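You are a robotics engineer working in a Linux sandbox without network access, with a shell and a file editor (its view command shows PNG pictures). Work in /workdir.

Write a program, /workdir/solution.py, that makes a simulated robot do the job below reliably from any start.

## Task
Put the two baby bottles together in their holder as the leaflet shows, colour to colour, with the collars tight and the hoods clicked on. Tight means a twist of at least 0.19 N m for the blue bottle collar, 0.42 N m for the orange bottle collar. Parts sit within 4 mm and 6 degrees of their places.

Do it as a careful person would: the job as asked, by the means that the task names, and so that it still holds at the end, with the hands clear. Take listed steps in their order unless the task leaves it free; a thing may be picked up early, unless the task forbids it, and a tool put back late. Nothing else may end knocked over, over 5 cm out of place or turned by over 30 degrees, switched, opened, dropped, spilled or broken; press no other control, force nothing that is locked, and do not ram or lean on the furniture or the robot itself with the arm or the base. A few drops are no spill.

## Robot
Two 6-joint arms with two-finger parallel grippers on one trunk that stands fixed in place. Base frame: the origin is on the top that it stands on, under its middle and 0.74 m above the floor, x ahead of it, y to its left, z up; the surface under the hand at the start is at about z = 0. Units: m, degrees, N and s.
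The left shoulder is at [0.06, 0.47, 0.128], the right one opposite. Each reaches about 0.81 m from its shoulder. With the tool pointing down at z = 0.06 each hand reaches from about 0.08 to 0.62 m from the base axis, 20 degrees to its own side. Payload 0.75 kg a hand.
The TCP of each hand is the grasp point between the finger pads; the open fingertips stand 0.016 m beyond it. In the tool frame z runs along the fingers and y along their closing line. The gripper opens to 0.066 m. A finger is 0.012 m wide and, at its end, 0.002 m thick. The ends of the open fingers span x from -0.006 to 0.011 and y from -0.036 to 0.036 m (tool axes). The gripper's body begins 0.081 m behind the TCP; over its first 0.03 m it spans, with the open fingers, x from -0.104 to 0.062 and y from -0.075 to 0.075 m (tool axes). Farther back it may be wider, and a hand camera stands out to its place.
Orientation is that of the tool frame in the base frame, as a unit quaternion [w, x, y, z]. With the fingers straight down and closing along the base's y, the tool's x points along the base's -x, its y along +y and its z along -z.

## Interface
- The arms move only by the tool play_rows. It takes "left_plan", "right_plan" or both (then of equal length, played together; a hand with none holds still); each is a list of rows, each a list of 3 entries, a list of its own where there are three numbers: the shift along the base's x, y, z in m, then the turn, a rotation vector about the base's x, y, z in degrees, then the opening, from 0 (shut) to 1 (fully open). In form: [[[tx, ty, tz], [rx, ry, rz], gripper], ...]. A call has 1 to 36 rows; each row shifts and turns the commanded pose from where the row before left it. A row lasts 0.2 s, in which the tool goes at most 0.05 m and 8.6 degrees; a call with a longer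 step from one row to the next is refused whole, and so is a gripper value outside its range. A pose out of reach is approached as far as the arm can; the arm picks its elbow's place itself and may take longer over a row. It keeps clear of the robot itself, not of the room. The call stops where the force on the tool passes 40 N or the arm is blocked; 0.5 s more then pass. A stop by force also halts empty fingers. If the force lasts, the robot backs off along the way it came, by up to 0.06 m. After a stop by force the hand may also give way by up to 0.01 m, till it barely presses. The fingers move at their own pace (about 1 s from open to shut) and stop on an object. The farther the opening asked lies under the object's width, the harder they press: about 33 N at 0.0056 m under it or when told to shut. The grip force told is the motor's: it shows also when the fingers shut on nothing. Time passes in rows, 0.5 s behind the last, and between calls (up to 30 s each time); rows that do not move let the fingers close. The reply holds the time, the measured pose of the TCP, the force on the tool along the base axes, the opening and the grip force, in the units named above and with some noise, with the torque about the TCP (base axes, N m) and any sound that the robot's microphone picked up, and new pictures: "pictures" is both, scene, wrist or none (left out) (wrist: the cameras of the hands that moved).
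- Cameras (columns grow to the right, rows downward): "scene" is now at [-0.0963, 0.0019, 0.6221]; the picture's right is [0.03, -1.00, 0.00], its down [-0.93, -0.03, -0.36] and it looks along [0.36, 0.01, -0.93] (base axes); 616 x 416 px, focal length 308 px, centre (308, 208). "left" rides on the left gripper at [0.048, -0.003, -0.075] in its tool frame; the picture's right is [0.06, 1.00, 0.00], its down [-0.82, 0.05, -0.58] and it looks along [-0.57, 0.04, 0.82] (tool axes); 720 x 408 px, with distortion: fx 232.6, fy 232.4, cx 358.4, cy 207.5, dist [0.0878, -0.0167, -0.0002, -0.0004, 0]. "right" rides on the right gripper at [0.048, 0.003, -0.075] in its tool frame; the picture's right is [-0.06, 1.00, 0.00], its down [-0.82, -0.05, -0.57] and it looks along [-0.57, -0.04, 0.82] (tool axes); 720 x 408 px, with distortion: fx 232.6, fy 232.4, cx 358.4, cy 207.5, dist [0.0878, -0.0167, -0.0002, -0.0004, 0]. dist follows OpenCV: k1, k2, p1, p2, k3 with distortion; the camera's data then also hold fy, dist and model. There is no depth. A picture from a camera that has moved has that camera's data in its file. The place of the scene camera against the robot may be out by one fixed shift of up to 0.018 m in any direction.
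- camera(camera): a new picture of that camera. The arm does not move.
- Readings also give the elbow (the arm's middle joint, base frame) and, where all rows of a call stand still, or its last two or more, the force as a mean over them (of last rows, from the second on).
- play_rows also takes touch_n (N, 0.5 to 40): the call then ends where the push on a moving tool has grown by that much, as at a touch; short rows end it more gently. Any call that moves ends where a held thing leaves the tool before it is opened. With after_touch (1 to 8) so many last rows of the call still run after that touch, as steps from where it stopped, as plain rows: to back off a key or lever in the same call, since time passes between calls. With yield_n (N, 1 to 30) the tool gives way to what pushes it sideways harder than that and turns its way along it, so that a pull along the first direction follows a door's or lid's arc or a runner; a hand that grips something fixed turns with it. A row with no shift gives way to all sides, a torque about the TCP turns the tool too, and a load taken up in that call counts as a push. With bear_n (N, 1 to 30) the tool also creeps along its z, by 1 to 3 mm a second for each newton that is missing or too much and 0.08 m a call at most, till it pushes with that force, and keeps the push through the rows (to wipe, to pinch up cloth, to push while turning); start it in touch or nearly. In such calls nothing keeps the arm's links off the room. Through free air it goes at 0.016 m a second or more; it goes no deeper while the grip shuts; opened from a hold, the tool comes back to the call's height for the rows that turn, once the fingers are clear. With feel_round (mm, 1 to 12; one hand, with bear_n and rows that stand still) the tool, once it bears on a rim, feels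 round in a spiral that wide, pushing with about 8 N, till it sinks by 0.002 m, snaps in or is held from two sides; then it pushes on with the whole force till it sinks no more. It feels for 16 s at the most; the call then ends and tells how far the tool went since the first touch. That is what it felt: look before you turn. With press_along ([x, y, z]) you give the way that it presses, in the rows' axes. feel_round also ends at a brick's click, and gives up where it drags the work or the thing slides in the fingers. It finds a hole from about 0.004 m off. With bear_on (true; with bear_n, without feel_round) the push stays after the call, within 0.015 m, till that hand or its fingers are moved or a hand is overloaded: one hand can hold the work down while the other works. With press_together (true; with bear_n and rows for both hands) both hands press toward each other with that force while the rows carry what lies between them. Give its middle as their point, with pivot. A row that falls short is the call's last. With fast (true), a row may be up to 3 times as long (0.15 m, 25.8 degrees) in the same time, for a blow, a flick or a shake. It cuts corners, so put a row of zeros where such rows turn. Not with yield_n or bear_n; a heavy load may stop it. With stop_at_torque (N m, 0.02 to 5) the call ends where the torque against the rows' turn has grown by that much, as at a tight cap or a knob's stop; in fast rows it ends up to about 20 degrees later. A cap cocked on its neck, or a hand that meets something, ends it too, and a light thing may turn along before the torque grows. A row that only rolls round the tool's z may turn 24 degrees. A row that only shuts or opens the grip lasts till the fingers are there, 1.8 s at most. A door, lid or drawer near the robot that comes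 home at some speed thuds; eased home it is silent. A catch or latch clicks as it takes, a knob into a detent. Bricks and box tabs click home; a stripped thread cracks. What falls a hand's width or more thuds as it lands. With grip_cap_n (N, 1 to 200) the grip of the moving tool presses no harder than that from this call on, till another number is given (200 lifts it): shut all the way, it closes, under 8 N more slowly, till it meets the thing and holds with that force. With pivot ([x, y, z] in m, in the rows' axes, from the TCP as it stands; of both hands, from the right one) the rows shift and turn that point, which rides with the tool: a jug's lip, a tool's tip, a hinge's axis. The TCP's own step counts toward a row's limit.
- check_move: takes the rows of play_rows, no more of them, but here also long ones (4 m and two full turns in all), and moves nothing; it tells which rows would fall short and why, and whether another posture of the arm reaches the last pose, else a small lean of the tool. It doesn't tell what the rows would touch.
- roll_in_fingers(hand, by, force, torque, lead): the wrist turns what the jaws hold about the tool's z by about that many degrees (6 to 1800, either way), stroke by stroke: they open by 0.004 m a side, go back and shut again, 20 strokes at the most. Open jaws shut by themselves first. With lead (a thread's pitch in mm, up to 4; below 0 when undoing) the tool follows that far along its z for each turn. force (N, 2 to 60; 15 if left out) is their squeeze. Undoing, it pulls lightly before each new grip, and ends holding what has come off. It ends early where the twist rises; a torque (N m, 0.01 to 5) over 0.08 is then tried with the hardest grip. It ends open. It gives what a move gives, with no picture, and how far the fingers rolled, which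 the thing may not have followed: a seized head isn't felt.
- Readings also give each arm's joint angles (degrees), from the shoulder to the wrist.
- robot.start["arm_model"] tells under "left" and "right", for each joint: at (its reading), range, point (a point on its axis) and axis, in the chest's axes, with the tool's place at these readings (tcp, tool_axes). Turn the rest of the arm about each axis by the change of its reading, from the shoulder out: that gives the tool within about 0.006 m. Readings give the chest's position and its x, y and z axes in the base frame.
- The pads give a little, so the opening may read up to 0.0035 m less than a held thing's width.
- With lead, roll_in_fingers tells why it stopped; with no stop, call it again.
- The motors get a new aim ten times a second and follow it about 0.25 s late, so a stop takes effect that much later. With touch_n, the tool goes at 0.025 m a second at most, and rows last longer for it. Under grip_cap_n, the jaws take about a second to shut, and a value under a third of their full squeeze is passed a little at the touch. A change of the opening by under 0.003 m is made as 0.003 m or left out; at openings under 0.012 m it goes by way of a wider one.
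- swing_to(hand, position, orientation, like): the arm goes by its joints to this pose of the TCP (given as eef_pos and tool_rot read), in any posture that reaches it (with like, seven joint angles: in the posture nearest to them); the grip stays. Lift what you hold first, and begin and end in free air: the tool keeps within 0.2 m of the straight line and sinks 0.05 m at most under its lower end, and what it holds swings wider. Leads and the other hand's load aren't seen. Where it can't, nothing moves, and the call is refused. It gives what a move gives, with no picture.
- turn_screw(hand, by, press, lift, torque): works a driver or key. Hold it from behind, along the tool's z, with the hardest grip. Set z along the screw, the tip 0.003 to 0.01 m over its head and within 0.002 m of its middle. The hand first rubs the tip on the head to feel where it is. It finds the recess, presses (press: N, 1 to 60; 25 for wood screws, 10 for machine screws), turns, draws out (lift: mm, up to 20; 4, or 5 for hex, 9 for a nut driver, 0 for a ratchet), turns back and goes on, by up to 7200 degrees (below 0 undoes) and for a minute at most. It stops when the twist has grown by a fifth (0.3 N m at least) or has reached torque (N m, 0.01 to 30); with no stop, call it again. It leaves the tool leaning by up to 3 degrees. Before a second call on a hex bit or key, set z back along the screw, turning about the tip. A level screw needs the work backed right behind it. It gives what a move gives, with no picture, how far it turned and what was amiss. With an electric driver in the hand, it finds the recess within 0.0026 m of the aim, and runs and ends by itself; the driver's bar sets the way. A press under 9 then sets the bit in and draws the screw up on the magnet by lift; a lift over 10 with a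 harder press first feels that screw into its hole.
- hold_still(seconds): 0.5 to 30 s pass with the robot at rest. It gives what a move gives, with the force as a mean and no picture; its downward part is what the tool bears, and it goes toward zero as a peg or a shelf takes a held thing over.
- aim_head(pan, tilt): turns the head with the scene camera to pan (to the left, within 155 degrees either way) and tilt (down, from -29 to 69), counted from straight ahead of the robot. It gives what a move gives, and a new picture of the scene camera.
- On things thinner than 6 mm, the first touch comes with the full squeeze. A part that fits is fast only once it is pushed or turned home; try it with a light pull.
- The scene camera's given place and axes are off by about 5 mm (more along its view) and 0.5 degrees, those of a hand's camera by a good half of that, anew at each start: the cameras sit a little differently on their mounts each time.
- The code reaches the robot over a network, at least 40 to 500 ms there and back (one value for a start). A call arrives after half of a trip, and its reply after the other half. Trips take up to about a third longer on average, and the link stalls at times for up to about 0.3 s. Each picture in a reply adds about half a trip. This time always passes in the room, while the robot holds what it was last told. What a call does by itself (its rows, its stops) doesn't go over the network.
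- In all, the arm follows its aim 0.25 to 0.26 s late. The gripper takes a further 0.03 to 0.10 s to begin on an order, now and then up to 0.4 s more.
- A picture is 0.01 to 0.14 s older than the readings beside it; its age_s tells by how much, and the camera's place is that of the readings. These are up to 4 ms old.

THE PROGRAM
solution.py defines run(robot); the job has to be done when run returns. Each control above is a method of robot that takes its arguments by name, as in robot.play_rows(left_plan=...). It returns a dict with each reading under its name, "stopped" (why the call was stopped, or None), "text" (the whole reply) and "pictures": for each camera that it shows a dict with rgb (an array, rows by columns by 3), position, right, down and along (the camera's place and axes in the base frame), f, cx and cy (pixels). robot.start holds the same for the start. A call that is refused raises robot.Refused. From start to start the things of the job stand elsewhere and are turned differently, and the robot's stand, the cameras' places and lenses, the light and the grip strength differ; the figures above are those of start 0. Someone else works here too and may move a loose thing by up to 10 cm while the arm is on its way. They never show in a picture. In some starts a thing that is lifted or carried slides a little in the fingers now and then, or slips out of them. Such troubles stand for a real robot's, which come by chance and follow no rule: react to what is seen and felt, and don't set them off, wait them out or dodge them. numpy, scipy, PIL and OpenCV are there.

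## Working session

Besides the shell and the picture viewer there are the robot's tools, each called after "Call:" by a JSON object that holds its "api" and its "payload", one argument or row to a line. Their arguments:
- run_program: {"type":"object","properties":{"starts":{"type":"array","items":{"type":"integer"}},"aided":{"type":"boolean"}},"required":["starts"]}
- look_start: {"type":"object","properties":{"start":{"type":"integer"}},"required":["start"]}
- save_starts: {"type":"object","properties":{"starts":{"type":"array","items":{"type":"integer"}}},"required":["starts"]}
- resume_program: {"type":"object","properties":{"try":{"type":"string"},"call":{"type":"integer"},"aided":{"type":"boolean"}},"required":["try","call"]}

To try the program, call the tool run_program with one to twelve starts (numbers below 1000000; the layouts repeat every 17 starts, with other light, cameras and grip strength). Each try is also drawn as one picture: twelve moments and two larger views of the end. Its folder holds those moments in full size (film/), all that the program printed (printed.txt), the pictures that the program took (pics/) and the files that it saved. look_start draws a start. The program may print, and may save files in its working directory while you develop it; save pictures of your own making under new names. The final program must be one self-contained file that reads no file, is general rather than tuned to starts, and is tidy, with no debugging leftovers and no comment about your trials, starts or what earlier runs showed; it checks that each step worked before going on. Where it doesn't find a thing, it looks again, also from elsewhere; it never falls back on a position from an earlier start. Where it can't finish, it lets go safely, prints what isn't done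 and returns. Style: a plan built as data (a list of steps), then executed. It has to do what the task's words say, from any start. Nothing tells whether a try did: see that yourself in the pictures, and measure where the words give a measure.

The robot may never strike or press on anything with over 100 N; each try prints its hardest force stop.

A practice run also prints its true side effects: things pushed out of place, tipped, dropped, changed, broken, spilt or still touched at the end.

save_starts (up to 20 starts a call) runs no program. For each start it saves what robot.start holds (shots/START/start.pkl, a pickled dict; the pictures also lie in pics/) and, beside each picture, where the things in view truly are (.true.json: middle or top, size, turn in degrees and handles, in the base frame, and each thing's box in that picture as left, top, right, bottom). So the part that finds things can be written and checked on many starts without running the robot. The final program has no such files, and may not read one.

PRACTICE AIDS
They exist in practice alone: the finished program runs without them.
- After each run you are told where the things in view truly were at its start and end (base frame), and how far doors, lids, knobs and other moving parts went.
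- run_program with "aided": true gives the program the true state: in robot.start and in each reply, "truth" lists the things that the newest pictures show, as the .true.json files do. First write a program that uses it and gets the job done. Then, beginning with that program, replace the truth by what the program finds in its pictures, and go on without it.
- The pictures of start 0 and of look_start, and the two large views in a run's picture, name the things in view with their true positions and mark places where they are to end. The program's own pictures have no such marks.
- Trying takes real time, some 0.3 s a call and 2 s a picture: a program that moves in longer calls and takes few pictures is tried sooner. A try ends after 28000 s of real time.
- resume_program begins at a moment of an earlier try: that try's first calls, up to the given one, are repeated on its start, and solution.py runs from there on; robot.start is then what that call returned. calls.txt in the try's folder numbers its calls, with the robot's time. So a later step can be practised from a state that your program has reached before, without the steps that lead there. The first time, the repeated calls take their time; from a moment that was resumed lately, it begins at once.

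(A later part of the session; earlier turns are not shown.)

```bash
cd /workdir && cat src/i_plan* src/h_job*
```

```text
# ---------------------------------------------------------------- the plan

Step = namedtuple('Step', 'number action name')
PLAN = [Step(number, *step) for number, step in enumerate([
    ('survey', 'table'),
    ('fit', 'blue bottle'),
    ('fit', 'orange bottle'),
    ('fit', 'handle ring'),
    ('fit', 'blue teat'),
    ('fit', 'orange teat'),
    ('fit', 'blue collar'),
    ('screw', 'blue collar'),
    ('fit', 'orange collar'),
    ('screw', 'orange collar'),
    ('align', 'handle ring'),
    ('tighten', 'blue collar'),
    ('tighten', 'orange collar'),
    ('align', 'handle ring'),
    ('fit', 'blue hood'),
    ('click', 'blue hood'),
    ('fit', 'orange hood'),
    ('click', 'orange hood'),
    ('review', 'work'),
])]
TRIES = {'survey': 3, 'fit': 8, 'screw': 4, 'align': 3, 'tighten': 3, 'click': 3, 'review': 2}
NEEDED_TO_GO_ON = ('survey', 'fit', 'screw')


def run(robot):
    job = Job(robot)
    dev_start(job)  # DEV
    while steps := [step for step in PLAN if step not in job.done and job.failures[step] < TRIES[step.action]]:
        step = steps[0]
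        dev_step(job, step)  # DEV
        job.attempt(step)
        if job.failures[step] == TRIES[step.action] and step.action in NEEDED_TO_GO_ON:
            break
    for arm in job.arms:
        with suppress(Trouble, robot.Refused):
            job.room.park(arm)
    left = [f'{step.action} the {step.name}' for step in PLAN if step not in job.done]
    print('Not done: ' + ', '.join(left) if left else 'Both bottles are put together.')
# ---------------------------------------------------------------- the job

PLAYS_IN_HAND = [(spread(0.3, 0.05, 0.3, 0.1, 0.4, 0.15), 0), (spread(4, 0.4, 6, 0.5, 1.5, 1), 0.07),
                 (spread(8, 1, 8, 2, 12, 4), 0.19)]
PLAYS_AT_REST = [(spread(0.3, 0.3, 0.2, 0.5, 0.5, 0.5), 0), (spread(3, 3, 2, 4, 4, 4), 0.12),
                 (spread(9, 9, 6, 15, 15, 15), 0.22)]
COCKED = spread(3, 3, 3, 5, 5, 5)
WOBBLING = spread(1, 1, 0.5, 1, 1, 0)
NUDGES = np.array([(0, 0), (0, 0), (1, 0), (-1, 0), (0, 1), (0, -1), (2, 0), (-2, 0)])
VANTAGES = [(0.14, 0.12, 55), (0.02, 0.2, 95), (0.16, 0.27, 130), (0.1, 0.3, 30), (0.2, 0.17, 175), (0.12, 0.42, 70),
            (0.2, 0.0, -20)]


class Job:
    """The steps of the plan and what they share."""

    def __init__(self, robot):
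        shapes = {name: part.shape for name, part in PARTS.items()}
        self.room = Room(robot, {'holder': HOLDER_SHAPE, **shapes, 'mug': MUG_SHAPE})
        self.robot, self.arms, self.things = robot, self.room.arms, self.room.things
        self.done, self.failures, self.cocked = set(), Counter(), set()

    def attempt(self, step):
        """Does a step, or frees the hands for another go; what has failed twice is then tried in another way."""
        try:
            getattr(self, step.action)(step.name)
        except (Trouble, self.robot.Refused) as trouble:
            print(f'Trying to {step.action} the {step.name}: {trouble}')
            self.failures[step] += 1
            for arm in self.arms if self.failures[step] > 1 else []:
                arm.shunned.append(arm.bound_for)
            self.recover()
        else:
            self.done.add(step)
            for arm in self.arms:
                arm.shunned.clear()

    # finding

    def overlook(self):
        """Takes the hands out of the way, looks at the whole table and clears up what is in doubt."""
        for arm in self.arms:
            self.room.park(arm)
        for thing, fit in self.room.look().items():
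            if fit < 0.35 and thing.name != 'mug':
                thing.doubtful = True
        self.clear_up()

    def clear_up(self):
        for thing in self.things.values():
            if thing.known and thing.doubtful:
                self.examine(thing)

    def scan(self, ahead, inward, yaw):
        """Looks over the table with each hand in turn."""
        for arm in self.arms:
            place = arm.shoulder + [ahead, -inward * arm.side, 0.1]
            self.room.go(arm, frame(place, pointing(-yaw * DEG * arm.side)))
            self.room.look(arm)
            if inward > 0.25:
                self.room.park(arm)

    def search(self, things):
        for vantage in VANTAGES:
            if all(thing.known for thing in things):
                break
            self.scan(*vantage)
            self.overlook()
        for thing in things:
            if not thing.known:
                self.room.refuted.clear()
                raise Trouble(f'the {thing.name} is nowhere to be seen')

    def survey(self, _):
        room = self.room
        room.find_leaflet(room.snap())
        self.overlook()
        for arm in self.arms:
            room.look(arm, also=arm.fingers)
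        for vantage in VANTAGES[:3]:
            self.scan(*vantage)
        room.find_leaflet(room.snap())
        self.search([self.things[name] for name in ['holder', *PARTS]])
        blue, orange = self.things['blue teat'], self.things['orange teat']
        if blue.place()[1] < orange.place()[1]:
            blue.name, orange.name = orange.name, blue.name
            self.things.update({teat.name: teat for teat in (blue, orange)})

    def see(self, arm, thing, moved=0.02):
        """Looks by a hand and insists that a thing, or something on it, is where it should be."""
        expected = thing.place()
        for least in (0.5, 0.4):
            fits = self.room.look(arm)
            if max(fits.get(part, 0) for part in self.room.stack(thing)) >= least:
                break
            thing.loosen(4 * WOBBLING if thing.parent else STANDING)
        else:
            thing.doubtful = True
            raise Trouble(f'the {thing.name} is not where it was')
        if norm(thing.place() - expected) > moved:
            raise Trouble(f'the {thing.name} has moved')

    def stance(self, place, point, ignore=()):
        """The hand and tool pose that most easily bring a point of the tool to a place."""
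        poses = [grip_pose(place, yaw, pitch, point) for yaw in YAWS for pitch in PITCHES[:4]]
        gaps = {arm: self.room.clearance(arm, ignore) for arm in self.arms}
        for _, arm, pose in cheapest_first((strain(arm, gap, pose, 0.015 * Z), arm, pose)
                                           for arm, gap in gaps.items() for pose in poses):
            if arm.clears_body(pose):
                self.room.park(self.room.other(arm))
                return arm, pose
        raise Trouble('no hand can get there')

    def examine(self, thing):
        """Looks closely at a thing that may lie otherwise than thought, and forgets it if it is not there."""
        room, middle = self.room, apply(thing.pose(), thing.shape.coloured.mean(0))
        try:
            arm, pose = self.stance(middle, IN_VIEW + 0.04 * Z * (len(room.stack(thing)) > 1))
            room.go(arm, pose)
        except Trouble:
            if not thing.parent:
                room.refuted.append((thing.shape, middle))
                self.lose(thing)
            raise
        picture, chain, fast = room.snap(arm), [thing], self.fastened(thing)
        if thing.parent:
            self.things['holder'].loosen(0.3 * STANDING)
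            chain = [thing.parent, thing] if thing.parent.parent else chain
            for part in room.stack(chain[0]):
                self.seat(part)
            if thing.shape is RING_SHAPE:
                room.find_turn(picture, thing)
        elif thing.name in PARTS:
            room.find_lie(picture, thing)
        for body in chain:
            guesses = [(body.base, *play) for play in PLAYS_AT_REST]
            if body is not chain[0] and not fast:
                guesses += [(body.base @ cocking, COCKED, 0.17) for cocking in PARTS[body.name].cockings()]
            room.likeliest(picture, thing if fast else body, body, guesses)
        fit = room.look(arm, picture=picture).get(thing, 1 if thing.parent else 0)
        room.log('examined', thing.name, fit, [round(tilt(body.pose()) / DEG, 1) for body in chain])  # DEV
        room.park(arm)
        thing.doubtful = bool(fit < (0.4 if thing.parent else 0.55))
        if thing.doubtful and not (fast and thing.name in CAUGHT_UNDER):
            room.refuted += [(thing.shape, middle)] * (not thing.parent)
            self.lose(thing)
        self.undo([body for body in chain if body.parent and not self.sits(body, 1.5) and not self.fastened(body)])

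    def lose(self, thing):
        """Forgets where a thing is, and all that was only laid on it."""
        lost = [part for part in self.room.stack(thing) if part is thing or not self.fastened(part)]
        for part in lost:
            part.parent, part.known, part.doubtful = None, False, True
        self.undo(lost)

    def undo(self, things):
        """Puts the steps that were done with these things back on the list."""
        undone = {step for step in self.done if self.things.get(step.name) in things}
        self.done -= undone
        if undone:
            raise Trouble(f'the {things[0].name} is not in its place')

    def lay_again(self, thing):
        """Has a part that will not go home taken off and laid on anew."""
        self.cocked.add(thing)
        thing.doubtful = True
        self.undo([thing])

    def fastened(self, thing):
        """Whether a part is screwed or clicked on, or caught under a collar that is."""
        name = CAUGHT_UNDER.get(thing.name, thing.name)
        return any(step.name == name and step.action in ('screw', 'click') for step in self.done)

    def sits(self, thing, slack=1.0, fastened=False):
        """Whether a part was seen upright in its place, either laid on or fastened."""
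        part, local = PARTS[thing.name], thing.local()
        miss = (local[:3, 3] - part.seat) / slack
        return (thing.parent is self.things[part.on] and thing not in self.cocked
                and norm(miss[:2]) < 3 * MM and tilt(local) < 4.5 * DEG * slack
                and -2 * MM < miss[2] < 2 * MM + (0 if fastened else part.rest / slack))

    def seat(self, thing, fastened=False):
        """Takes a part to be upright in its place."""
        part, local, ring = PARTS[thing.name], thing.local(), thing.shape is RING_SHAPE
        fastened = fastened or self.fastened(thing)
        play = 1.5 * MM * (ring or part.on == 'holder')
        miss = np.clip(local[:3, 3] - part.seat, [-play, -play, 0], [play, play, 0 if fastened else part.rest])
        sigma = spread(0.5, 0.5, 0.4, 0.3, 0.3, ring) * (0.4 if fastened else 1)
        thing.attach(thing.parent, frame(part.seat + miss, turn(heading(local[:, 0]) * Z)), sigma)

    def confirm(self, thing, fastened=False):
        """Insists that a part sits in its place, and from then on takes that for known."""
        self.room.log('confirm', thing.name, (thing.local()[:3, 3] - PARTS[thing.name].seat) / MM, tilt(thing.local()) / DEG)  # DEV
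        if not self.sits(thing, fastened=fastened):
            thing.doubtful = True
            raise Trouble(f'the {thing.name} does not sit right')
        self.seat(thing, fastened)

    # choosing a way

    def column(self, thing):
        """A part with the bottle that it belongs on and all on that: what the fingers may come close to."""
        on = PARTS[thing.name].on
        return self.room.stack(thing) + ([] if on == 'holder' else self.room.stack(self.things[on]))

    def routes(self, thing, start, goals):
        """The ways for one hand to carry a part from a pose to a goal, as (strain, arm, grip, goal)."""
        part, routes = PARTS[thing.name], []
        for arm in self.arms:
            from_gap = self.room.clearance(arm, self.column(thing) if thing.parent and thing.parent.parent else [thing])
            gaps = [self.room.clearance(arm, ignore) for ignore in (self.room.stack(thing), self.column(thing))]
            for grips in part.grips(fallen=tilt(start) > 40 * DEG):
                takes = cheapest_first((strain(arm, from_gap, start @ grip, way_back(start @ grip)), grip)
                                       for grip in grips)
                for goal in goals if takes else []:
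                    gap, base, best = gaps[bool(goal.target)], goal.base(), takes[0][1]
                    give = min(strain(arm, gap, base @ laying @ best, (goal.clear + 0.012) * Z)
                               for laying in goal.layings(part.shape, best[:3, 1]))
                    detour = 3 * goal.tip + 20 * goal.tip * (goal.tip > part.tipping)
                    routes += [(take + give + detour, arm, grip, goal) for take, grip in takes]
        return cheapest_first(routes)

    def free_spots(self, thing):
        """Places for a thing on the table between the arms, the roomiest first."""
        tree = cKDTree(np.concatenate([FIXED] + self.room.clouds([thing]))[:, :2])
        places = np.mgrid[0:0.37:0.02, -0.3:0.31:0.02].reshape(2, -1).T
        room, spots = tree.query(places)[0] - thing.shape.radius, []
        for i in np.argsort(0.08 * abs(places[:, 1]) - np.minimum(room, 0.05)):
            if room[i] > 0.008 and all(norm(places[i] - spot) > 0.07 for spot in spots):
                spots.append(places[i])
        return spots[:4]

    def offers(self, thing, seat):
        """Yields ways to bring a part to its seat, or else to the table for a better grip; the best first."""
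        part, start, spots = PARTS[thing.name], thing.pose(), self.free_spots(thing)
        if tilt(start) > 40 * DEG:
            tips = {0, part.tipping / 2, part.tipping, *[lie for lie in part.shape.lies if lie < tilt(start) + 0.3]}
            yield from self.routes(thing, start, [Goal(None, spot, tip) for spot in spots for tip in tips])
            return
        routes = self.routes(thing, start, [seat])
        yield from (route for route in routes if route[0] < 3)
        for spot in spots:
            for onward in self.routes(thing, resting(part.shape, spot, turn(90 * DEG * Z)), [seat])[:1]:
                relays = self.routes(thing, start, [Goal(None, spot)])
                routes += [(cost + onward[0] + 2, *rest) for cost, *rest in relays]
        yield from cheapest_first(routes)

    def choose(self, thing, seat):
        """The hand and the grip to take a part with, and the goal to take it to."""
        blocked = set()
        for _, arm, grip, goal in self.offers(thing, seat):
            if (arm, grip.tobytes()) not in blocked:
                self.room.log('offer', thing.name, _, arm.hand, 'pitch', (np.pi - tilt(grip)) / DEG, 'goal', None if goal.target else goal.place, goal.tip / DEG)  # DEV
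                if arm.clears_body(thing.pose() @ grip):
                    return arm, grip, goal
                blocked.add((arm, grip.tobytes()))
        raise Trouble(f'no hand can take the {thing.name}')

    # taking and putting

    def reach_round(self, arm, thing, grip, back):
        """Brings the open fingers round a thing, looking on the way."""
        self.room.go(arm, shifted(thing.pose() @ grip, back))
        self.see(arm, thing)
        arm.settle(shifted(thing.pose() @ grip, 0.85 * back), 2 * MM, PAD)
< truncated lines 308-414 >
...rm)
        if goal.tip:
            rights_itself = goal.tip <= PARTS[thing.name].tipping
            thing.attach(None, resting(thing.shape, goal.place) if rights_itself else laying, STANDING)
            thing.doubtful = True
        else:
            thing.attach(goal.target, laying, spread(1, 1, 2, 2, 2, 3) if goal.target else STANDING)
            self.see(arm, thing)
        self.withdraw(arm)

    def let_go(self, arm):
        if arm.held:
            arm.held.shape, arm.held = PARTS[arm.held.name].shape, None
        arm.open()

    def fit(self, name):
        """Takes a part and lays it in its place."""
        thing, part = self.things[name], PARTS[name]
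        seat = Goal(self.things[part.on], part.seat + part.rest * Z, 0, part.entry - part.rest, part.clear - part.rest)
        for _ in range(7):
            self.overlook()
            self.search([thing, seat.target])
            if self.sits(thing):
                return self.confirm(thing)
            arm, grip, goal = self.choose(thing, seat)
            self.take(arm, thing, grip)
            self.put(arm, goal)
            if goal is seat:
                return self.confirm(thing)
        raise Trouble(f'the {name} cannot be brought to its place')

    # turning

    def sweep(self, arm, collar, pitch, other_joints=None):
        """The longest free turn of a hand on a collar, clockwise, as (strain, first yaw, angle)."""
        gap = self.room.clearance(arm, self.column(collar), other_joints)
        ahead = heading(collar.place() - arm.shoulder)
        yaws = ahead + np.radians(np.arange(50, -51, -5) if pitch else np.arange(155, -156, -10))
        costs = [strain(arm, gap, self.on_collar(collar, yaw, pitch), 0.025 * Z) for yaw in yaws]
        limit = min(costs) + 3
        runs = [list(run) for free, run in itertools.groupby(zip(costs, yaws), lambda pair: pair[0] < limit) if free]
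        run = np.array(max(runs, key=len, default=[(np.inf, 0)]))
        return run[:, 0].mean() + 4 * pitch ** 2, run[0, 1], run[0, 1] - run[-1, 1]

    def turner(self, collar):
        """The best hand to turn a collar alone, as (arm, pitch, first yaw, angle)."""
        offers = [(arm, pitch, *self.sweep(arm, collar, pitch)) for arm in self.arms for pitch in PITCHES[:4]]
        arm, pitch, _, first, angle = min(offers, key=lambda offer: offer[2] + 10 / (offer[4] + 0.01))
        self.room.log('turner', arm.hand, pitch / DEG, first / DEG, angle / DEG)  # DEV
        if angle < 25 * DEG:
            raise Trouble(f'no hand has room to turn the {collar.name}')
        return arm, pitch, first, angle

    def on_collar(self, collar, yaw, pitch):
        part = PARTS[collar.name]
        height = part.waist + (part.grip - part.waist) * np.cos(pitch) + MM + 3 * MM * np.sin(pitch)
        return grip_pose(collar.place() + height * Z, yaw, pitch, PAD * [0.5, 1, 1])

    def grasp_collar(self, arm, collar, yaw, pitch, squeeze=None):
        """Takes hold of a collar. Gives the tool's pose as a function of the angle screwed clockwise."""
        def over(yaw, height=8 * MM):
            return shifted(self.on_collar(collar, yaw, pitch), height * Z)

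        if norm(apply(arm.pose(), PAD) - collar.place()) > 0.03:
            self.room.go(arm, over(yaw, 0.035))
            self.see(arm, collar.parent)
        else:
            ahead = heading(collar.place() - arm.shoulder)
            now = ahead + wrap(heading(arm.pose()[:, 1]) - np.pi / 2 - ahead)
            arm.follow([arm.reach(over(angle)) for angle in np.linspace(now, yaw, int(abs(yaw - now) / (7 * DEG)) + 2)])
        arm.settle(over(yaw), 2 * MM, PAD)
        self.inspect(arm, collar)
        arm.settle(over(yaw, 0), 0.8 * MM, PAD)
        self.close(arm, collar, PARTS[collar.name].width, squeeze)
        start = arm.pose()
        middle = apply(start, apply(inv(start), collar.place() + 0.008 * Z) * [1, 0, 1])
        return lambda angle: shifted(pivoted(middle, -angle * Z) @ start, -angle * THREAD * Z)

    def inspect(self, arm, collar):
        """Looks how far down a collar is, and how the handles under it are turned."""
        if not self.fastened(collar):
            collar.loosen(spread(0.2, 0.2, 1.5, 1, 1, 0))
        collar.parent.loosen(WOBBLING)
        self.things['holder'].loosen(0.3 * STANDING)
        if self.things['handle ring'].parent is collar.parent:
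            self.room.find_turn(self.room.snap(arm), self.things['handle ring'])
        self.see(arm, collar.parent if self.fastened(collar) else collar)

    def spin(self, arm, tool, angle, press):
        """Turns a grasped collar while pressing on it, and lets go."""
        angles = [0, 0, *np.linspace(0, angle, int(abs(angle) / (6 * DEG)) + 3), angle, angle]
        arm.bear([tool(a) for a in angles], [press / 3, press / 1.5] + [press] * (len(angles) - 4) + [press / 2, 0])
        self.let_go(arm)

    def screw(self, name):
        """Runs a collar down its thread; pressing on it keeps the bottle from turning along."""
        collar = self.things[name]
        self.overlook()
        arm, pitch, first, angle = self.turner(collar)
        whole = max(collar.local()[2, 3] - PARTS[name].seat[2], 0) / THREAD + 60 * DEG
        strokes = int(whole / angle) + 1
        for _ in range(strokes):
            tool = self.grasp_collar(arm, collar, first - (angle - whole / strokes) / 2, pitch)
            self.spin(arm, tool, whole / strokes, 15)
            collar.base = shifted(collar.base, -(whole - 60 * DEG) / strokes * THREAD * Z)
        arm.glide(shifted(arm.pose(), 0.012 * Z))
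        self.inspect(arm, collar)
        self.withdraw(arm)
        if collar.local()[2, 3] > PARTS[name].seat[2] + 0.8 * PARTS[name].rest:
            self.lay_again(collar)
        self.confirm(collar, fastened=True)

    def handles_off(self):
        """The angle between the handles and the holder."""
        ring, holder = [heading(self.things[name].pose()[:, 0]) for name in ('handle ring', 'holder')]
        return wrap(ring - holder, np.pi)

    def align(self, name):
        """Turns the bottle by its collar till a look at the whole ring shows the handles along the holder."""
        ring, collar = self.things[name], self.things[CAUGHT_UNDER[name]]
        for _ in range(5):
            self.room.log('handles before', self.handles_off() / DEG)  # DEV
            ring.doubtful = True
            self.overlook()
            self.room.log('handles', self.handles_off() / DEG)  # DEV
            if abs(self.handles_off()) < 2.5 * DEG and not ring.doubtful:
                return
            arm, pitch, first, angle = self.turner(collar)
            by = np.clip(self.handles_off(), -angle, angle)
            tool = self.grasp_collar(arm, collar, first - (angle - by) / 2, pitch, squeeze=15)
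            self.spin(arm, tool, np.clip(self.handles_off(), by - 3 * DEG, by + 3 * DEG), 2)
            arm.glide(shifted(arm.pose(), 0.012 * Z))
            self.inspect(arm, collar)
            self.withdraw(arm)
        raise Trouble('the handles do not line up')

    def steadier(self, collar):
        """One hand's grip on the bottle's side and its way back, with the other hand's pitch and turn on the collar."""
        bottle, offers = collar.parent, []
        for arm in self.arms:
            gap = self.room.clearance(arm, [bottle])
            for yaw, pitch in itertools.product(np.radians(np.arange(-180, 180, 10)), np.radians([65, 75])):
                grip = grip_pose(0.054 * Z, yaw, pitch)
                pose = bottle.pose() @ grip
                back = 0.02 * Z - 0.045 * unit(pose[:3, 2] * [1, 1, 0])
                cost = strain(arm, gap, pose, back)
                for lean in np.radians([0, 10, 20, 28, 35, 42, 50]) if cost < np.inf else []:
                    more, first, angle = self.sweep(self.room.other(arm), collar, lean, arm.inverse(pose))
                    if angle > 12 * DEG:
                        offers.append((cost + more + 1 / angle, arm, grip, back, lean, first, angle))
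        for offer in cheapest_first(offers):
            self.room.log('steadier', offer[0], offer[1].hand, heading(offer[2][:, 2]) / DEG, 180 - tilt(offer[2]) / DEG, np.degrees(offer[4:]))  # DEV
            if offer[1].clears_body(bottle.pose() @ offer[2]):
                return offer[1:]
        return None

    def twist(self, arm, tool, angle, needed, press):
        """Turns a grasped collar bit by bit till the twist is ample or grows no more. Gives the twist reached."""
        felt, done, ample = [0.0] * 10, 0.0, needed + 0.32
        arm.bear([tool(0)] * 3, [press / 3, press / 1.5, press])
        while done < angle and np.mean(felt[-3:]) < ample:
            if min(felt[-10:]) > needed + 0.05 and sum(felt[-5:]) < sum(felt[-10:-5]):
                break
            done += (ample + 0.22 - max(felt[-1], 0.1)) / STIFFNESS[5] if felt[-1] < ample else 0.3 * DEG
            arm.bear([tool(done)], press)
            felt.append(arm.twist)
            self.room.twist_log(arm, done)  # DEV
        arm.bear([tool(done - felt[-1] / STIFFNESS[5] * share) for share in (0.4, 0.8, 0.8)], [press, press / 2, 0])
        self.let_go(arm)
        return np.convolve(felt, np.ones(3) / 3).max()

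    def tighten(self, name):
        """Tightens a collar while the other hand holds the bottle or, where it cannot, while pressing hard."""
        collar, needed = self.things[name], PARTS[name].twist
        self.overlook()
        if help_offered := self.steadier(collar):
            helper, grip, back, pitch, first, angle = help_offered
            arm, by, press = self.room.other(helper), min(angle, 40 * DEG), 8
            self.reach_round(helper, collar.parent, grip, back)
            self.close(helper, collar.parent, PARTS[collar.parent.name].width)
        else:
            arm, pitch, first, angle = self.turner(collar)
            by, press = min(angle, 60 * DEG), 32
        for _ in range(round(120 * DEG / by)):
            tool = self.grasp_collar(arm, collar, first - (angle - by) / 2, pitch)
            felt = self.twist(arm, tool, by, needed, press)
            if felt > needed + 0.15:
                break
        self.withdraw(arm)
        self.withdraw(self.room.other(arm))
        self.inspect(arm, collar)
        self.confirm(collar, fastened=True)
        if felt < needed + 0.07:
            raise Trouble(f'the {name} took only {felt:.2f} N m')

    # pressing

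    def snapped(self):
        """Whether a snap was heard since the last part was lifted."""
        return any(sound in arm.heard for arm in self.arms for sound in ('snap', 'click'))

    def press(self, hood):
        """Presses on top of a hood with the fingertips, harder and harder till it snaps on."""
        arm, pose = self.stance(apply(hood.pose(), hood.shape.points[:, 2].max() * Z), FINGERTIP, self.column(hood))
        grip = shifted(pose, -hood.place())
        self.room.go(arm, shifted(pose, 0.015 * Z))
        self.see(arm, hood)
        arm.set_opening(0.014)
        touch = shifted(grip, hood.place())
        arm.settle(shifted(touch, 2 * MM * Z), 1.5 * MM, FINGERTIP)
        for force in range(4, 32, 3):
            arm.bear([shifted(touch, np.clip((arm.pose() - touch)[2, 3], -4 * MM, 0) * Z)], force)
            self.room.log('press', force, arm.reply[arm.hand + '_force'], (arm.pose() - touch)[:3, 3] / MM, arm.heard)  # DEV
            if self.snapped() or arm.push > 31 or norm((arm.pose() - touch)[:2, 3]) > 8 * MM:
                break
        arm.bear([touch] * 2, [force / 2, 0])
        arm.glide(shifted(touch, 0.015 * Z))
        self.let_go(arm)

    def click(self, name):
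        hood = self.things[name]
        self.clear_up()
        if not self.snapped():
            self.press(hood)
        if not self.snapped():
            self.lay_again(hood)
        hood.attach(hood.parent, frame(PARTS[name].seat), 0.2 * WOBBLING)

    # ending

    def withdraw(self, arm):
        """Backs a hand out of whatever it is at; an empty one opens first."""
        if not arm.held:
            self.let_go(arm)
        tool = arm.pose()
        if tool[2, 3] < 0.18:
            sideways = tool[2, 2] > -0.5 and not arm.held
            back = 0.02 * Z - 0.05 * unit(tool[:3, 2] * [1, 1, 0]) if sideways else min(0.055, 0.19 - tool[2, 3]) * Z
            share = next((share for share in (1, 0.6, 0.3) if arm.inverse(shifted(tool, share * back)) is not None), 0)
            arm.glide(shifted(tool, share * back))
        if not arm.held:
            arm.width = WIDEST
            arm.open()

    def set_down(self, arm, spot):
        """Feels for the table with a part that lies in the fingers in an unknown way, and lets go there."""
        thing = arm.held
        pose = frame([*spot, 0], pointing(heading(spot - arm.shoulder[:2])))
        self.room.go(arm, shifted(pose, 0.12 * Z))
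        for height in np.arange(0.11, 0.021, -0.008):
            arm.glide(shifted(pose, height * Z), step=3 * MM, free=False)
            if arm.pose()[2, 3] > height + 3 * MM:
                break
        self.let_go(arm)
        self.lose(thing)
        arm.glide(shifted(pose, 0.16 * Z))

    def recover(self):
        """Frees the hands for another go at a step."""
        reply, troubles = self.robot.hold_still(seconds=3), (Trouble, self.robot.Refused)
        for arm in self.arms:
            arm.note(reply)
            if arm.slipped():
                self.dropped(arm)
        for arm in sorted(self.arms, key=lambda arm: -arm.pose()[2, 3]):
            with suppress(*troubles):
                self.withdraw(arm)
        for arm, blindly in itertools.product(self.arms, (False, True)):
            for spot in self.free_spots(arm.held)[:2] if arm.held else []:
                with suppress(*troubles):
                    if arm.held and blindly:
                        self.set_down(arm, spot)
                    elif arm.held:
                        self.put(arm, Goal(None, spot))
                if arm.slipped():
                    return self.recover()

    def dropped(self, arm):
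        """Notes that the held part has left the fingers; over its seat it may have fallen into place."""
        thing, part = arm.held, PARTS[arm.held.name]
        target, thing.shape, arm.held = self.things[part.on], part.shape, None
        if target.known and norm((thing.place() - apply(target.pose(), part.seat))[:2]) < 0.025:
            thing.attach(target, frame(part.seat + part.rest * Z), WOBBLING)
            thing.doubtful = True
        else:
            self.lose(thing)

    def review(self, _):
        """Looks the finished bottles over."""
        for name in ('blue hood', 'orange hood'):
            thing = self.things[name]
            thing.parent.loosen(WOBBLING)
            self.examine(thing)
            if not (self.sits(thing, 1.3, fastened=True) and self.sits(thing.parent, 1.3)):
                raise Trouble(f'the {name} does not sit right')
        self.align('handle ring')
```

```bash
cd /workdir && sed -n 258,375p src/h_job.py
```

```text
    # taking and putting

    def reach_round(self, arm, thing, grip, back):
        """Brings the open fingers round a thing, looking on the way."""
        self.room.go(arm, shifted(thing.pose() @ grip, back))
        self.see(arm, thing)
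        arm.settle(shifted(thing.pose() @ grip, 0.85 * back), 2 * MM, PAD)
        arm.glide(shifted(thing.pose() @ grip, 4 * MM * unit(back)))
        self.see(arm, thing, moved=6 * MM)
        arm.settle(thing.pose() @ grip, MM, PAD)

    def close(self, arm, thing, width, squeeze=None):
        arm.set_opening(0, squeeze or PARTS[thing.name].squeeze)
        self.room.log('closed', thing.name, arm.opening)  # DEV
        if abs(arm.opening - width) > min(5 * MM, 0.7 * width):
            thing.doubtful = True
            raise Trouble(f'the fingers missed the {thing.name}')

    def take(self, arm, thing, grip):
        pad = grip @ frame(PAD)
        arm.width = HANDLE_WIDTH if abs(pad[0, 3]) > 0.03 else PARTS[thing.name].width
        arm.open()
        self.reach_round(arm, thing, grip, way_back(thing.pose() @ grip))
        self.close(arm, thing, arm.width)
        held = inv(arm.pose()) @ thing.pose() @ pad
        arm.grasp.attach(arm, frame(held[:3, 3] * [1, 0, 1], turn(turn_vector(held[:3, :3]) * Y)),
                         spread(1, 0.3, 0.7, 0.5, 0.7, 2))
        thing.attach(arm.grasp, inv(pad), np.zeros(6))
        arm.held = thing
        self.cocked.discard(thing)
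        arm.glide(shifted(arm.pose(), 0.04 * Z))
        for either in self.arms:
            either.heard = ''

    def check_hold(self, arm, target=None):
        """Looks how the part lies in the fingers, and where its target is."""
        thing, part, picture = arm.held, PARTS[arm.held.name], self.room.snap(arm)
        if part.squeeze < 20:
            share = np.clip((arm.opening + 0.5 * MM) / (part.width + 2.5 * MM), 0.85, 1)
            thing.shape = part.shape.squashed(thing.base[1, :3], share)
        self.room.likeliest(picture, thing, arm.grasp, [(arm.grasp.base, *play) for play in PLAYS_IN_HAND])
        fits = self.room.look(arm, picture=picture)
        if fits.get(thing, 0) < 0.4:
            raise Trouble(f'the {thing.name} does not show in the fingers')
        if target and max([fits[body] for body in self.room.stack(target) if body in fits], default=1) < 0.5:
            self.see(arm, target)

    def tool_for(self, arm, goal, laying, height, nudge=(0, 0)):
        """The tool's pose that has the held part so high over a laying, nudged along the tool's x and y."""
        tool = goal.base() @ laying @ inv(arm.held.pose()) @ arm.pose()
        return shifted(tool, [*tool[:2, :2] @ nudge, height])

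    def hover(self, arm, goal):
        """Brings the held part over its goal, after a look at it from beside that. Gives its laying there."""
        thing, room = arm.held, self.room
        for aside in [0.04] * bool(goal.target) + [0] * 3:
            gap = room.clearance(arm, self.column(thing) if goal.target else room.stack(thing))
            layings = goal.layings(thing.shape, (inv(thing.pose()) @ arm.pose())[:3, 1])
            tools = [self.tool_for(arm, goal, laying, 0) for laying in layings]
            offers = cheapest_first((strain(arm, gap, shifted(tool, MM * Z), goal.clear * Z, 0.59), laying, tool)
                                    for laying, tool in zip(layings, tools))
            laying = next((laying for _, laying, tool in offers if arm.clears_body(tool)), None)
            if laying is None:
                raise Trouble(f'the {thing.name} cannot be put down in this grip')
            pose = self.tool_for(arm, goal, laying, goal.clear + 0.012, (aside, 0))
            if aside and strain(arm, room.clearance(arm), pose, MM * Z) == np.inf:
                continue
            room.go(arm, pose)
            if goal.target:
                goal.target.loosen(WOBBLING if goal.target.parent else 0.3 * STANDING)
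            self.check_hold(arm, None if aside else goal.target)
            if norm((self.tool_for(arm, goal, laying, 0) - arm.pose())[:2, 3]) < 0.012:
                return laying
        raise Trouble(f'the {thing.name} does not come over its place')

    def lower(self, arm, goal, laying, nudge):
        """Lowers the held part from just over its goal till it meets something. Tells whether it is home."""
        def left():
            return (arm.pose() - self.tool_for(arm, goal, laying, 0))[2, 3]

        for height in np.linspace(goal.entry, -2 * MM, int(goal.entry / (7 * MM)) + 2)[1:]:
            if not arm.blocked:
                arm.glide(self.tool_for(arm, goal, laying, height, nudge), step=2 * MM, free=False)
            self.room.log('lower', height / MM, 'left', left() / MM, 'off', (arm.pose() - self.tool_for(arm, goal, laying, 0))[:2, 3] / MM, arm.push)  # DEV
            if left() > height + 4.5 * MM:
                break
        rebound = max(arm.relax() - 0.7 * MM, 0)
        home = max(2 * MM, goal.entry / 3) + rebound if goal.target else np.inf
        if left() > home:
            self.check_hold(arm)
        return left() < home

    def put(self, arm, goal):
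        """Lays the held part down at a goal and lets go."""
        thing, laying = arm.held, self.hover(arm, goal)

        def settle(height, within, nudge=(0, 0)):
            tool = self.tool_for(arm, goal, laying, height, nudge)
            if steps_between(arm.pose(), tool, np.inf, 20 * DEG) > 1:
                raise Trouble(f'the {thing.name} has turned in the fingers')
            arm.settle(tool, within, apply(inv(arm.pose()), thing.place()))

        if goal.clear > goal.entry:
            settle(goal.clear + 5 * MM, 2 * MM)
        for nudge in NUDGES * max(1.5 * MM, goal.entry / 7):
            settle(goal.entry + 5 * MM, 2 * MM)
            self.check_hold(arm)
            settle(goal.entry + 2.5 * MM, 0.6 * MM if goal.target else 3 * MM, nudge)
            if self.lower(arm, goal, laying, nudge):
                break
        else:
            thing.doubtful = True
            raise Trouble(f'the {thing.name} does not go in')
        self.let_go(arm)
        if goal.tip:
            rights_itself = goal.tip <= PARTS[thing.name].tipping
            thing.attach(None, resting(thing.shape, goal.place) if rights_itself else laying, STANDING)
```

```bash
cd /workdir && cat src/e_arm.py
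```

```text
# ---------------------------------------------------------------- arms

LOWEST = np.radians([-172, -100, 15, -120, -102, -172])
HIGHEST = np.radians([172, 68, 170, 120, 123, 172])
STIFFNESS = np.array([43, 265, 227, 10, 37, 10.0])
SAG = np.radians([0, 0.15, 0.15, 0, 0, 0])
SLACK = np.radians([0.15, 0.12, 0.12, 0.25, 0.25, 0.25])
UPPER_ARM, FOREARM, HAND = np.array([0.05955, 0, 0.3]), 0.3, 0.1997
WIDEST = 0.066


def pointing(yaw, pitch=0.0):
    """Tool axes with the fingers leaning from straight down toward a heading."""
    return turn(yaw * Z) @ turn(-pitch * Y) @ np.diag([-1.0, 1, -1])


def motion(start, end):
    """The shift and the turn vector from one pose to another."""
    return end[:3, 3] - start[:3, 3], turn_vector(end[:3, :3] @ start[:3, :3].T)


def steps_between(start, end, length, angle):
    shift, spin = motion(start, end)
    return max(norm(shift) / length, norm(spin) / angle)


def camera_pose(data):
    left, _, right = np.linalg.svd(np.array([data['right'], data['down'], data['along']], float).T)
    return frame(data['position'], left @ right)


def beads(start, end, radius, count):
    """Spheres (x, y, z, radius) along a line."""
    return np.c_[np.linspace(start, end, count), np.full(count, radius)]


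def hand_spheres(opening):
    half = opening / 2 / MM
    finger = [(3, 1, 9, 7), (3, 5, -5, 11), (1, 11, -24, 17), (0, 18, -48, 23), (0, 22, -75, 25)]
    rest = [(0, -48, -97, 30), (0, 0, -97, 30), (0, 48, -97, 30), (51, 0, -86, 14), (-82, 0, -112, 32),
            (-48, 0, -122, 30), (0, 0, -140, 42), (0, 0, -175, 40)]
    return np.array([(x, side * (half + y), z, r) for side in (1, -1) for x, y, z, r in finger] + rest) * MM


class Arm:
    """One arm with its hand and camera. Joint angles are true ones unless called read or aim."""

    def __init__(self, robot, belief, hand):
        self.robot, self.belief, self.hand = robot, belief, hand
        self.side = 1 if hand == 'left' else -1
        self.shoulder = np.array([0.06, 0.47 * self.side, 0.128])
        self.offset = belief.add(np.radians([1.2, 0.8, 0.8, 2.5, 2.5, 2.5]))
        self.flex = belief.add(np.radians([0, 0.1, 0.1, 0, 0.5, 0]))
        self.slack = belief.add(SLACK)
        self.camera, self.grasp = Body(belief, hand), Body(belief, 'grasp')
        self.fingers = [Body(belief, 'finger', finger_shape(side)) for side in (1, -1)]
        self.read, self.held, self.width, self.heard = None, None, WIDEST, ''
        self.grip, self.drift, self.blocked = 1.0, np.zeros((2, 6)), False
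        self.bound_for, self.shunned = frame(), []
        self.note(robot.start)
        self.aim, self.aim_sure = self.read - SAG * self.weight(self.read), False
        mount = inv(self.forward(self.read)[0]) @ camera_pose(robot.start['pictures'][hand])
        self.camera.attach(self, mount, spread(2.5, 2, 2.5, 0.25, 0.25, 0.25))

    def forward(self, joints):
        """The tool's pose, and a point on and the direction of each joint's axis."""
        sign = -self.side
        waist = turn(sign * joints[0] * Z)
        elbow = self.shoulder + waist @ turn(joints[1] * Y) @ UPPER_ARM
        forearm = waist @ turn((joints[1] + joints[2] - np.pi / 2) * Y) @ turn(sign * joints[3] * X)
        wrist = elbow + FOREARM * forearm[:, 0]
        tool = forearm @ turn((joints[4] + np.pi / 2) * Y) @ turn(sign * joints[5] * Z)
        points = np.array([self.shoulder, self.shoulder, elbow, wrist, wrist, wrist])
        axes = np.array([sign * Z, waist[:, 1], waist[:, 1], sign * forearm[:, 0], forearm[:, 1], sign * tool[:, 2]])
        return frame(wrist + HAND * tool[:, 2], tool), points, axes

    def inverse(self, pose, stretch=0.595, way=0):
        """Joint angles for a tool pose, with the wrist bent that way or else the easier way; None if out of reach."""
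        sign, wrist = -self.side, apply(pose, -HAND * Z) - self.shoulder
        if not 0.1 < norm(wrist) < stretch:
            return None
        upper, crook = norm(UPPER_ARM), np.arctan2(UPPER_ARM[0], UPPER_ARM[2])
        bend = np.arccos((wrist @ wrist - upper ** 2 - FOREARM ** 2) / (2 * upper * FOREARM))
        lean = np.arctan2(norm(wrist[:2]), wrist[2]) - np.arctan2(np.sin(bend), upper / FOREARM + np.cos(bend))
        rest = (turn(heading(wrist) * Z) @ turn((lean + bend - np.pi / 2) * Y)).T @ pose[:3, :3]
        way = way or (-1 if rest[2, 2] > 0 else 1)
        joints = np.array([sign * heading(wrist), lean - crook, bend + crook,
                           sign * np.arctan2(way * rest[1, 2], -way * rest[2, 2]),
                           way * np.arccos(np.clip(rest[0, 2], -1, 1)),
                           sign * np.arctan2(way * rest[0, 1], -way * rest[0, 0])])
        return joints if (joints > LOWEST).all() and (joints < HIGHEST).all() else None

    def reach(self, pose, any_posture=False):
        joints = self.inverse(pose, way=0 if any_posture else np.sign(self.read[4]))
        if joints is None:
            raise Trouble(f'the {self.hand} hand cannot reach there')
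        return joints

    def weight(self, joints):
        """The torque of the arm's own weight on each joint."""
        tool, points, axes = self.forward(joints)
        shoulder, elbow, wrist = points[1:4]
        masses = [(1, 0.8, 0.3 * shoulder + 0.7 * elbow), (2, 0.73, 0.37 * elbow + 0.63 * wrist),
                  (5, 0.72, apply(tool, [-0.017, 0, -0.1]))]
        return sum((np.arange(6) <= last) * np.cross(axes, centre - points)[:, 2] * -9.81 * mass
                   for last, mass, centre in masses)

    def errors(self, joints):
        mean = self.belief.mean
        return mean[self.offset] + mean[self.slack] + mean[self.flex] * self.weight(joints)

    def joints(self):
        mean = self.belief.mean
        return self.read + mean[self.offset] + mean[self.slack] + mean[self.flex] * self.load

    def pose(self):
        return self.forward(self.joints())[0]

    def twists(self):
        _, points, axes = self.forward(self.joints())
        twists = np.zeros((6, len(self.belief.mean)))
        twists[:, self.offset] = twists[:, self.slack] = np.c_[np.cross(points, axes), axes].T
        twists[:, self.flex] = twists[:, self.offset] * self.load
        return twists

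    def spheres(self, joints):
        tool, points, _ = self.forward(joints)
        hand = hand_spheres(WIDEST)
        return np.r_[np.c_[apply(tool, hand[:, :3]), hand[:, 3]], beads(points[3], points[2], 0.042, 8),
                     beads(points[2], (points[1] + points[2]) / 2, 0.045, 4)]

    def note(self, reply):
        """Takes over the readings; the tool's pose refines the rounded joint angles."""
        read = np.radians(np.delete(reply[self.hand + '_joint angles'], 2))
        tool, points, axes = self.forward(read)
        rotation = Rotation.from_quat(np.roll(reply[self.hand + '_tool_rot'], -1)).as_matrix()
        rates = np.r_[9 * np.cross(axes, tool[:3, 3] - points).T, axes.T, np.eye(6)]
        shift = reply[self.hand + '_eef_pos'] - tool[:3, 3]
        misses = np.r_[9 * shift, turn_vector(rotation @ tool[:3, :3].T), np.zeros(6)]
        read += np.linalg.lstsq(rates, misses, rcond=None)[0]
        if self.read is not None:
            keep = np.exp(-np.sqrt(abs(read - self.read) / (20 * DEG)))
            self.belief.fade(self.slack, keep, SLACK * np.sqrt(1 - keep ** 2))
        self.read, self.load = read, self.weight(read)
        self.opening = reply[self.hand + '_opening']
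        self.twist, self.push = reply[self.hand + '_ft_torque'][2], reply[self.hand + '_force'][2]
        self.heard += ''.join(line for line in reply.get('text', '').splitlines() if line.startswith('heard'))
        for finger, side in zip(self.fingers, (1, -1)):
            finger.attach(self, frame(side * self.opening / 2 * Y), spread(0.2, 0.1, 0.2, 0.1, 0.1, 0.1))

    def swing(self, aim):
        """Goes by the joints, which also tells the robot the aim outright."""
        pose = self.forward(aim)[0]
        reply = self.robot.swing_to(hand=self.hand, position=pose[:3, 3].tolist(),
                                    orientation=np.roll(Rotation.from_matrix(pose[:3, :3]).as_quat(), 1).tolist(),
                                    like=np.insert(np.degrees(aim), 2, 0).tolist())
        self.aim, self.aim_sure = aim, True
        self.check(reply)

    def check(self, reply):
        self.note(reply)
        short = any('out of reach' in key for key in reply)
        if reply['stopped'] or short:
            self.aim, self.aim_sure = self.read - short * SAG * self.load, False
            raise Trouble(reply['stopped'] or f'the {self.hand} hand fell short')

    def rows(self, aims):
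        poses = [self.forward(aim)[0] for aim in [self.aim, *aims]]
        return {self.hand + '_plan': [[shift.tolist(), np.degrees(spin).round(7).tolist(), self.grip]
                                      for shift, spin in map(motion, poses, poses[1:])]}

    def send(self, aims, rest=1, **options):
        """Plays rows through the aims, then rows at rest."""
        if not self.aim_sure:
            with suppress(self.robot.Refused):
                self.swing(self.aim)
        stops = [self.aim]
        for aim in aims:
            count = int(steps_between(self.forward(stops[-1])[0], self.forward(aim)[0], 0.045, 8.2 * DEG)) + 1
            stops.extend(np.linspace(stops[-1], aim, count + 1)[1:])
        stops += stops[-1:] * rest
        for first in range(1, len(stops), 36):
            batch = stops[first:first + 36]
            reply = self.robot.play_rows(**self.rows(batch), **options)
            self.aim = batch[-1]
            self.check(reply)

    def clears_body(self, pose):
        """Asks the robot whether a tool pose, with some room round it, is clear of its own body."""
        shifts = [(0, 0, 40), (0, 0, -3), (4, 0, -3), (0, 4, -3), (-4, 0, -3), (0, -4, -3)]
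        targets = [self.inverse(shifted(pose, np.array(shift) * MM)) for shift in shifts]
        if any(joints is None for joints in targets):
            return False
        aims = [self.aim_for(joints - self.errors(joints), np.zeros(6)) for joints in targets]
        way = list(np.linspace(self.aim, aims[0], 5)[1:-1])
        return 'body' not in self.robot.check_move(**self.rows(way + aims))['text']

    def aim_for(self, read, way):
        """The aim that brings soft, rubbing joints to these readings, each coming from one side."""
        load = self.weight(read)
        friction = np.radians([0.1, 0.15 + 0.085 * abs(load[1]), 0.25, 0.14, 0.2, 0.1])
        return read - SAG * load + way * friction - self.drift[0] * (1 + way) / 2 - self.drift[1] * (1 - way) / 2

    def follow(self, path, free=True):
        """Goes through close joint positions. In free air it eases off at the end and learns from the miss."""
        read, way, aims = self.read, np.zeros(6), []
        for joints in path:
            wanted = joints - self.errors(joints)
            moves = abs(wanted - read) > 0.04 * DEG
            read, way = np.where(moves, wanted, read), np.where(moves, np.sign(wanted - read), way)
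            aims.append(self.aim_for(read, way))
        self.send(aims + aims[-1:] * 2 + [self.aim_for(read, 0.3 * way)] * free)
        self.blocked = self.push > 10 and (self.forward(self.read)[0] - self.forward(read)[0])[2, 3] > 2 * MM
        if free and not self.blocked:
            self.drift += 0.3 * np.clip(self.read - read, -0.4 * DEG, 0.4 * DEG) * [way > 0, way < 0]

    def travel(self, corners):
        """Goes along straight lines in joint space, swinging past a straight wrist."""
        path, straight = [], False
        for start, end in zip(corners, corners[1:]):
            poses = [self.forward(joints)[0] for joints in np.linspace(start, end, 7)]
            count = int(6 * max(steps_between(a, b, 22 * MM, 5 * DEG) for a, b in zip(poses, poses[1:]))) + 3
            for share in (1 - np.cos(np.linspace(0, np.pi, count))) / 2:
                joints = start + share * (end - start)
                if abs(joints[4]) < 12 * DEG:
                    straight = True
                elif straight:
                    if path:
                        self.follow(path)
                    self.swing(self.aim_for(joints - self.errors(joints), np.zeros(6)))
                    path, straight = [joints], False
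                else:
                    path.append(joints)
        self.follow(path)

    def glide(self, goal, step=8 * MM, free=True):
        """Moves the tool in a straight line."""
        start = self.pose()
        shift, spin = motion(start, goal)
        count = int(steps_between(start, goal, step, 4 * DEG)) + 1
        self.follow([self.reach(frame(start[:3, 3] + share * shift, turn(share * spin) @ start[:3, :3]))
                     for share in np.arange(1, count + 1) / count], free)

    def settle(self, goal, within, point=(0, 0, 0)):
        """Brings a point of the tool to its place; the wrist makes up the last small miss."""
        for attempt in range(7):
            joints = self.joints()
            tool, points, axes = self.forward(joints)
            miss = apply(goal, point) - apply(tool, point)
            askew = norm(motion(tool, goal)[1]) > 1.2 * DEG
            if askew or abs(miss[2]) > max(within, 1.2 * MM) or norm(miss[:2]) > within + 2 * MM:
                self.glide(goal)
            elif norm(miss[:2]) > within:
                rates = np.cross(axes, apply(tool, point) - points)[3:5].T
                joints[3:5] += np.linalg.lstsq(rates * [[1], [1], [0.3]], miss * [1, 1, 0.3], rcond=None)[0]
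                self.follow([joints])
            else:
                return
            if attempt and self.blocked:
                return

    def bear(self, poses, force):
        """Goes through tool poses while pushing down with about that force."""
        aims = []
        for pose, push in zip(poses, np.broadcast_to(force, len(poses))):
            joints = self.reach(pose)
            _, points, axes = self.forward(joints)
            give = np.cross(axes, pose[:3, 3] - points)[:, 2] * -push / STIFFNESS
            aims.append(self.aim_for(joints - self.errors(joints), np.zeros(6)) + give)
        self.send(aims, rest=2)

    def relax(self):
        """Slowly stops pushing. Gives how far the hand has risen with that."""
        height = self.pose()[2, 3]
        self.send(np.linspace(self.aim, self.aim_for(self.read, np.zeros(6)), 7)[1:], rest=2)
        return self.pose()[2, 3] - height

    def set_opening(self, opening, force=200):
        self.grip = opening / WIDEST
        self.send([], rest=3, grip_cap_n=force)

    def slipped(self):
        return self.held and self.opening < min(self.width / 3, 5 * MM)

    def open(self):
        """Opens the fingers, but not far for a thin thing."""
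        opening = min(WIDEST, 4 * self.width)
        if self.grip != opening / WIDEST or self.opening < opening - 3 * MM:
            self.set_opening(opening)
```

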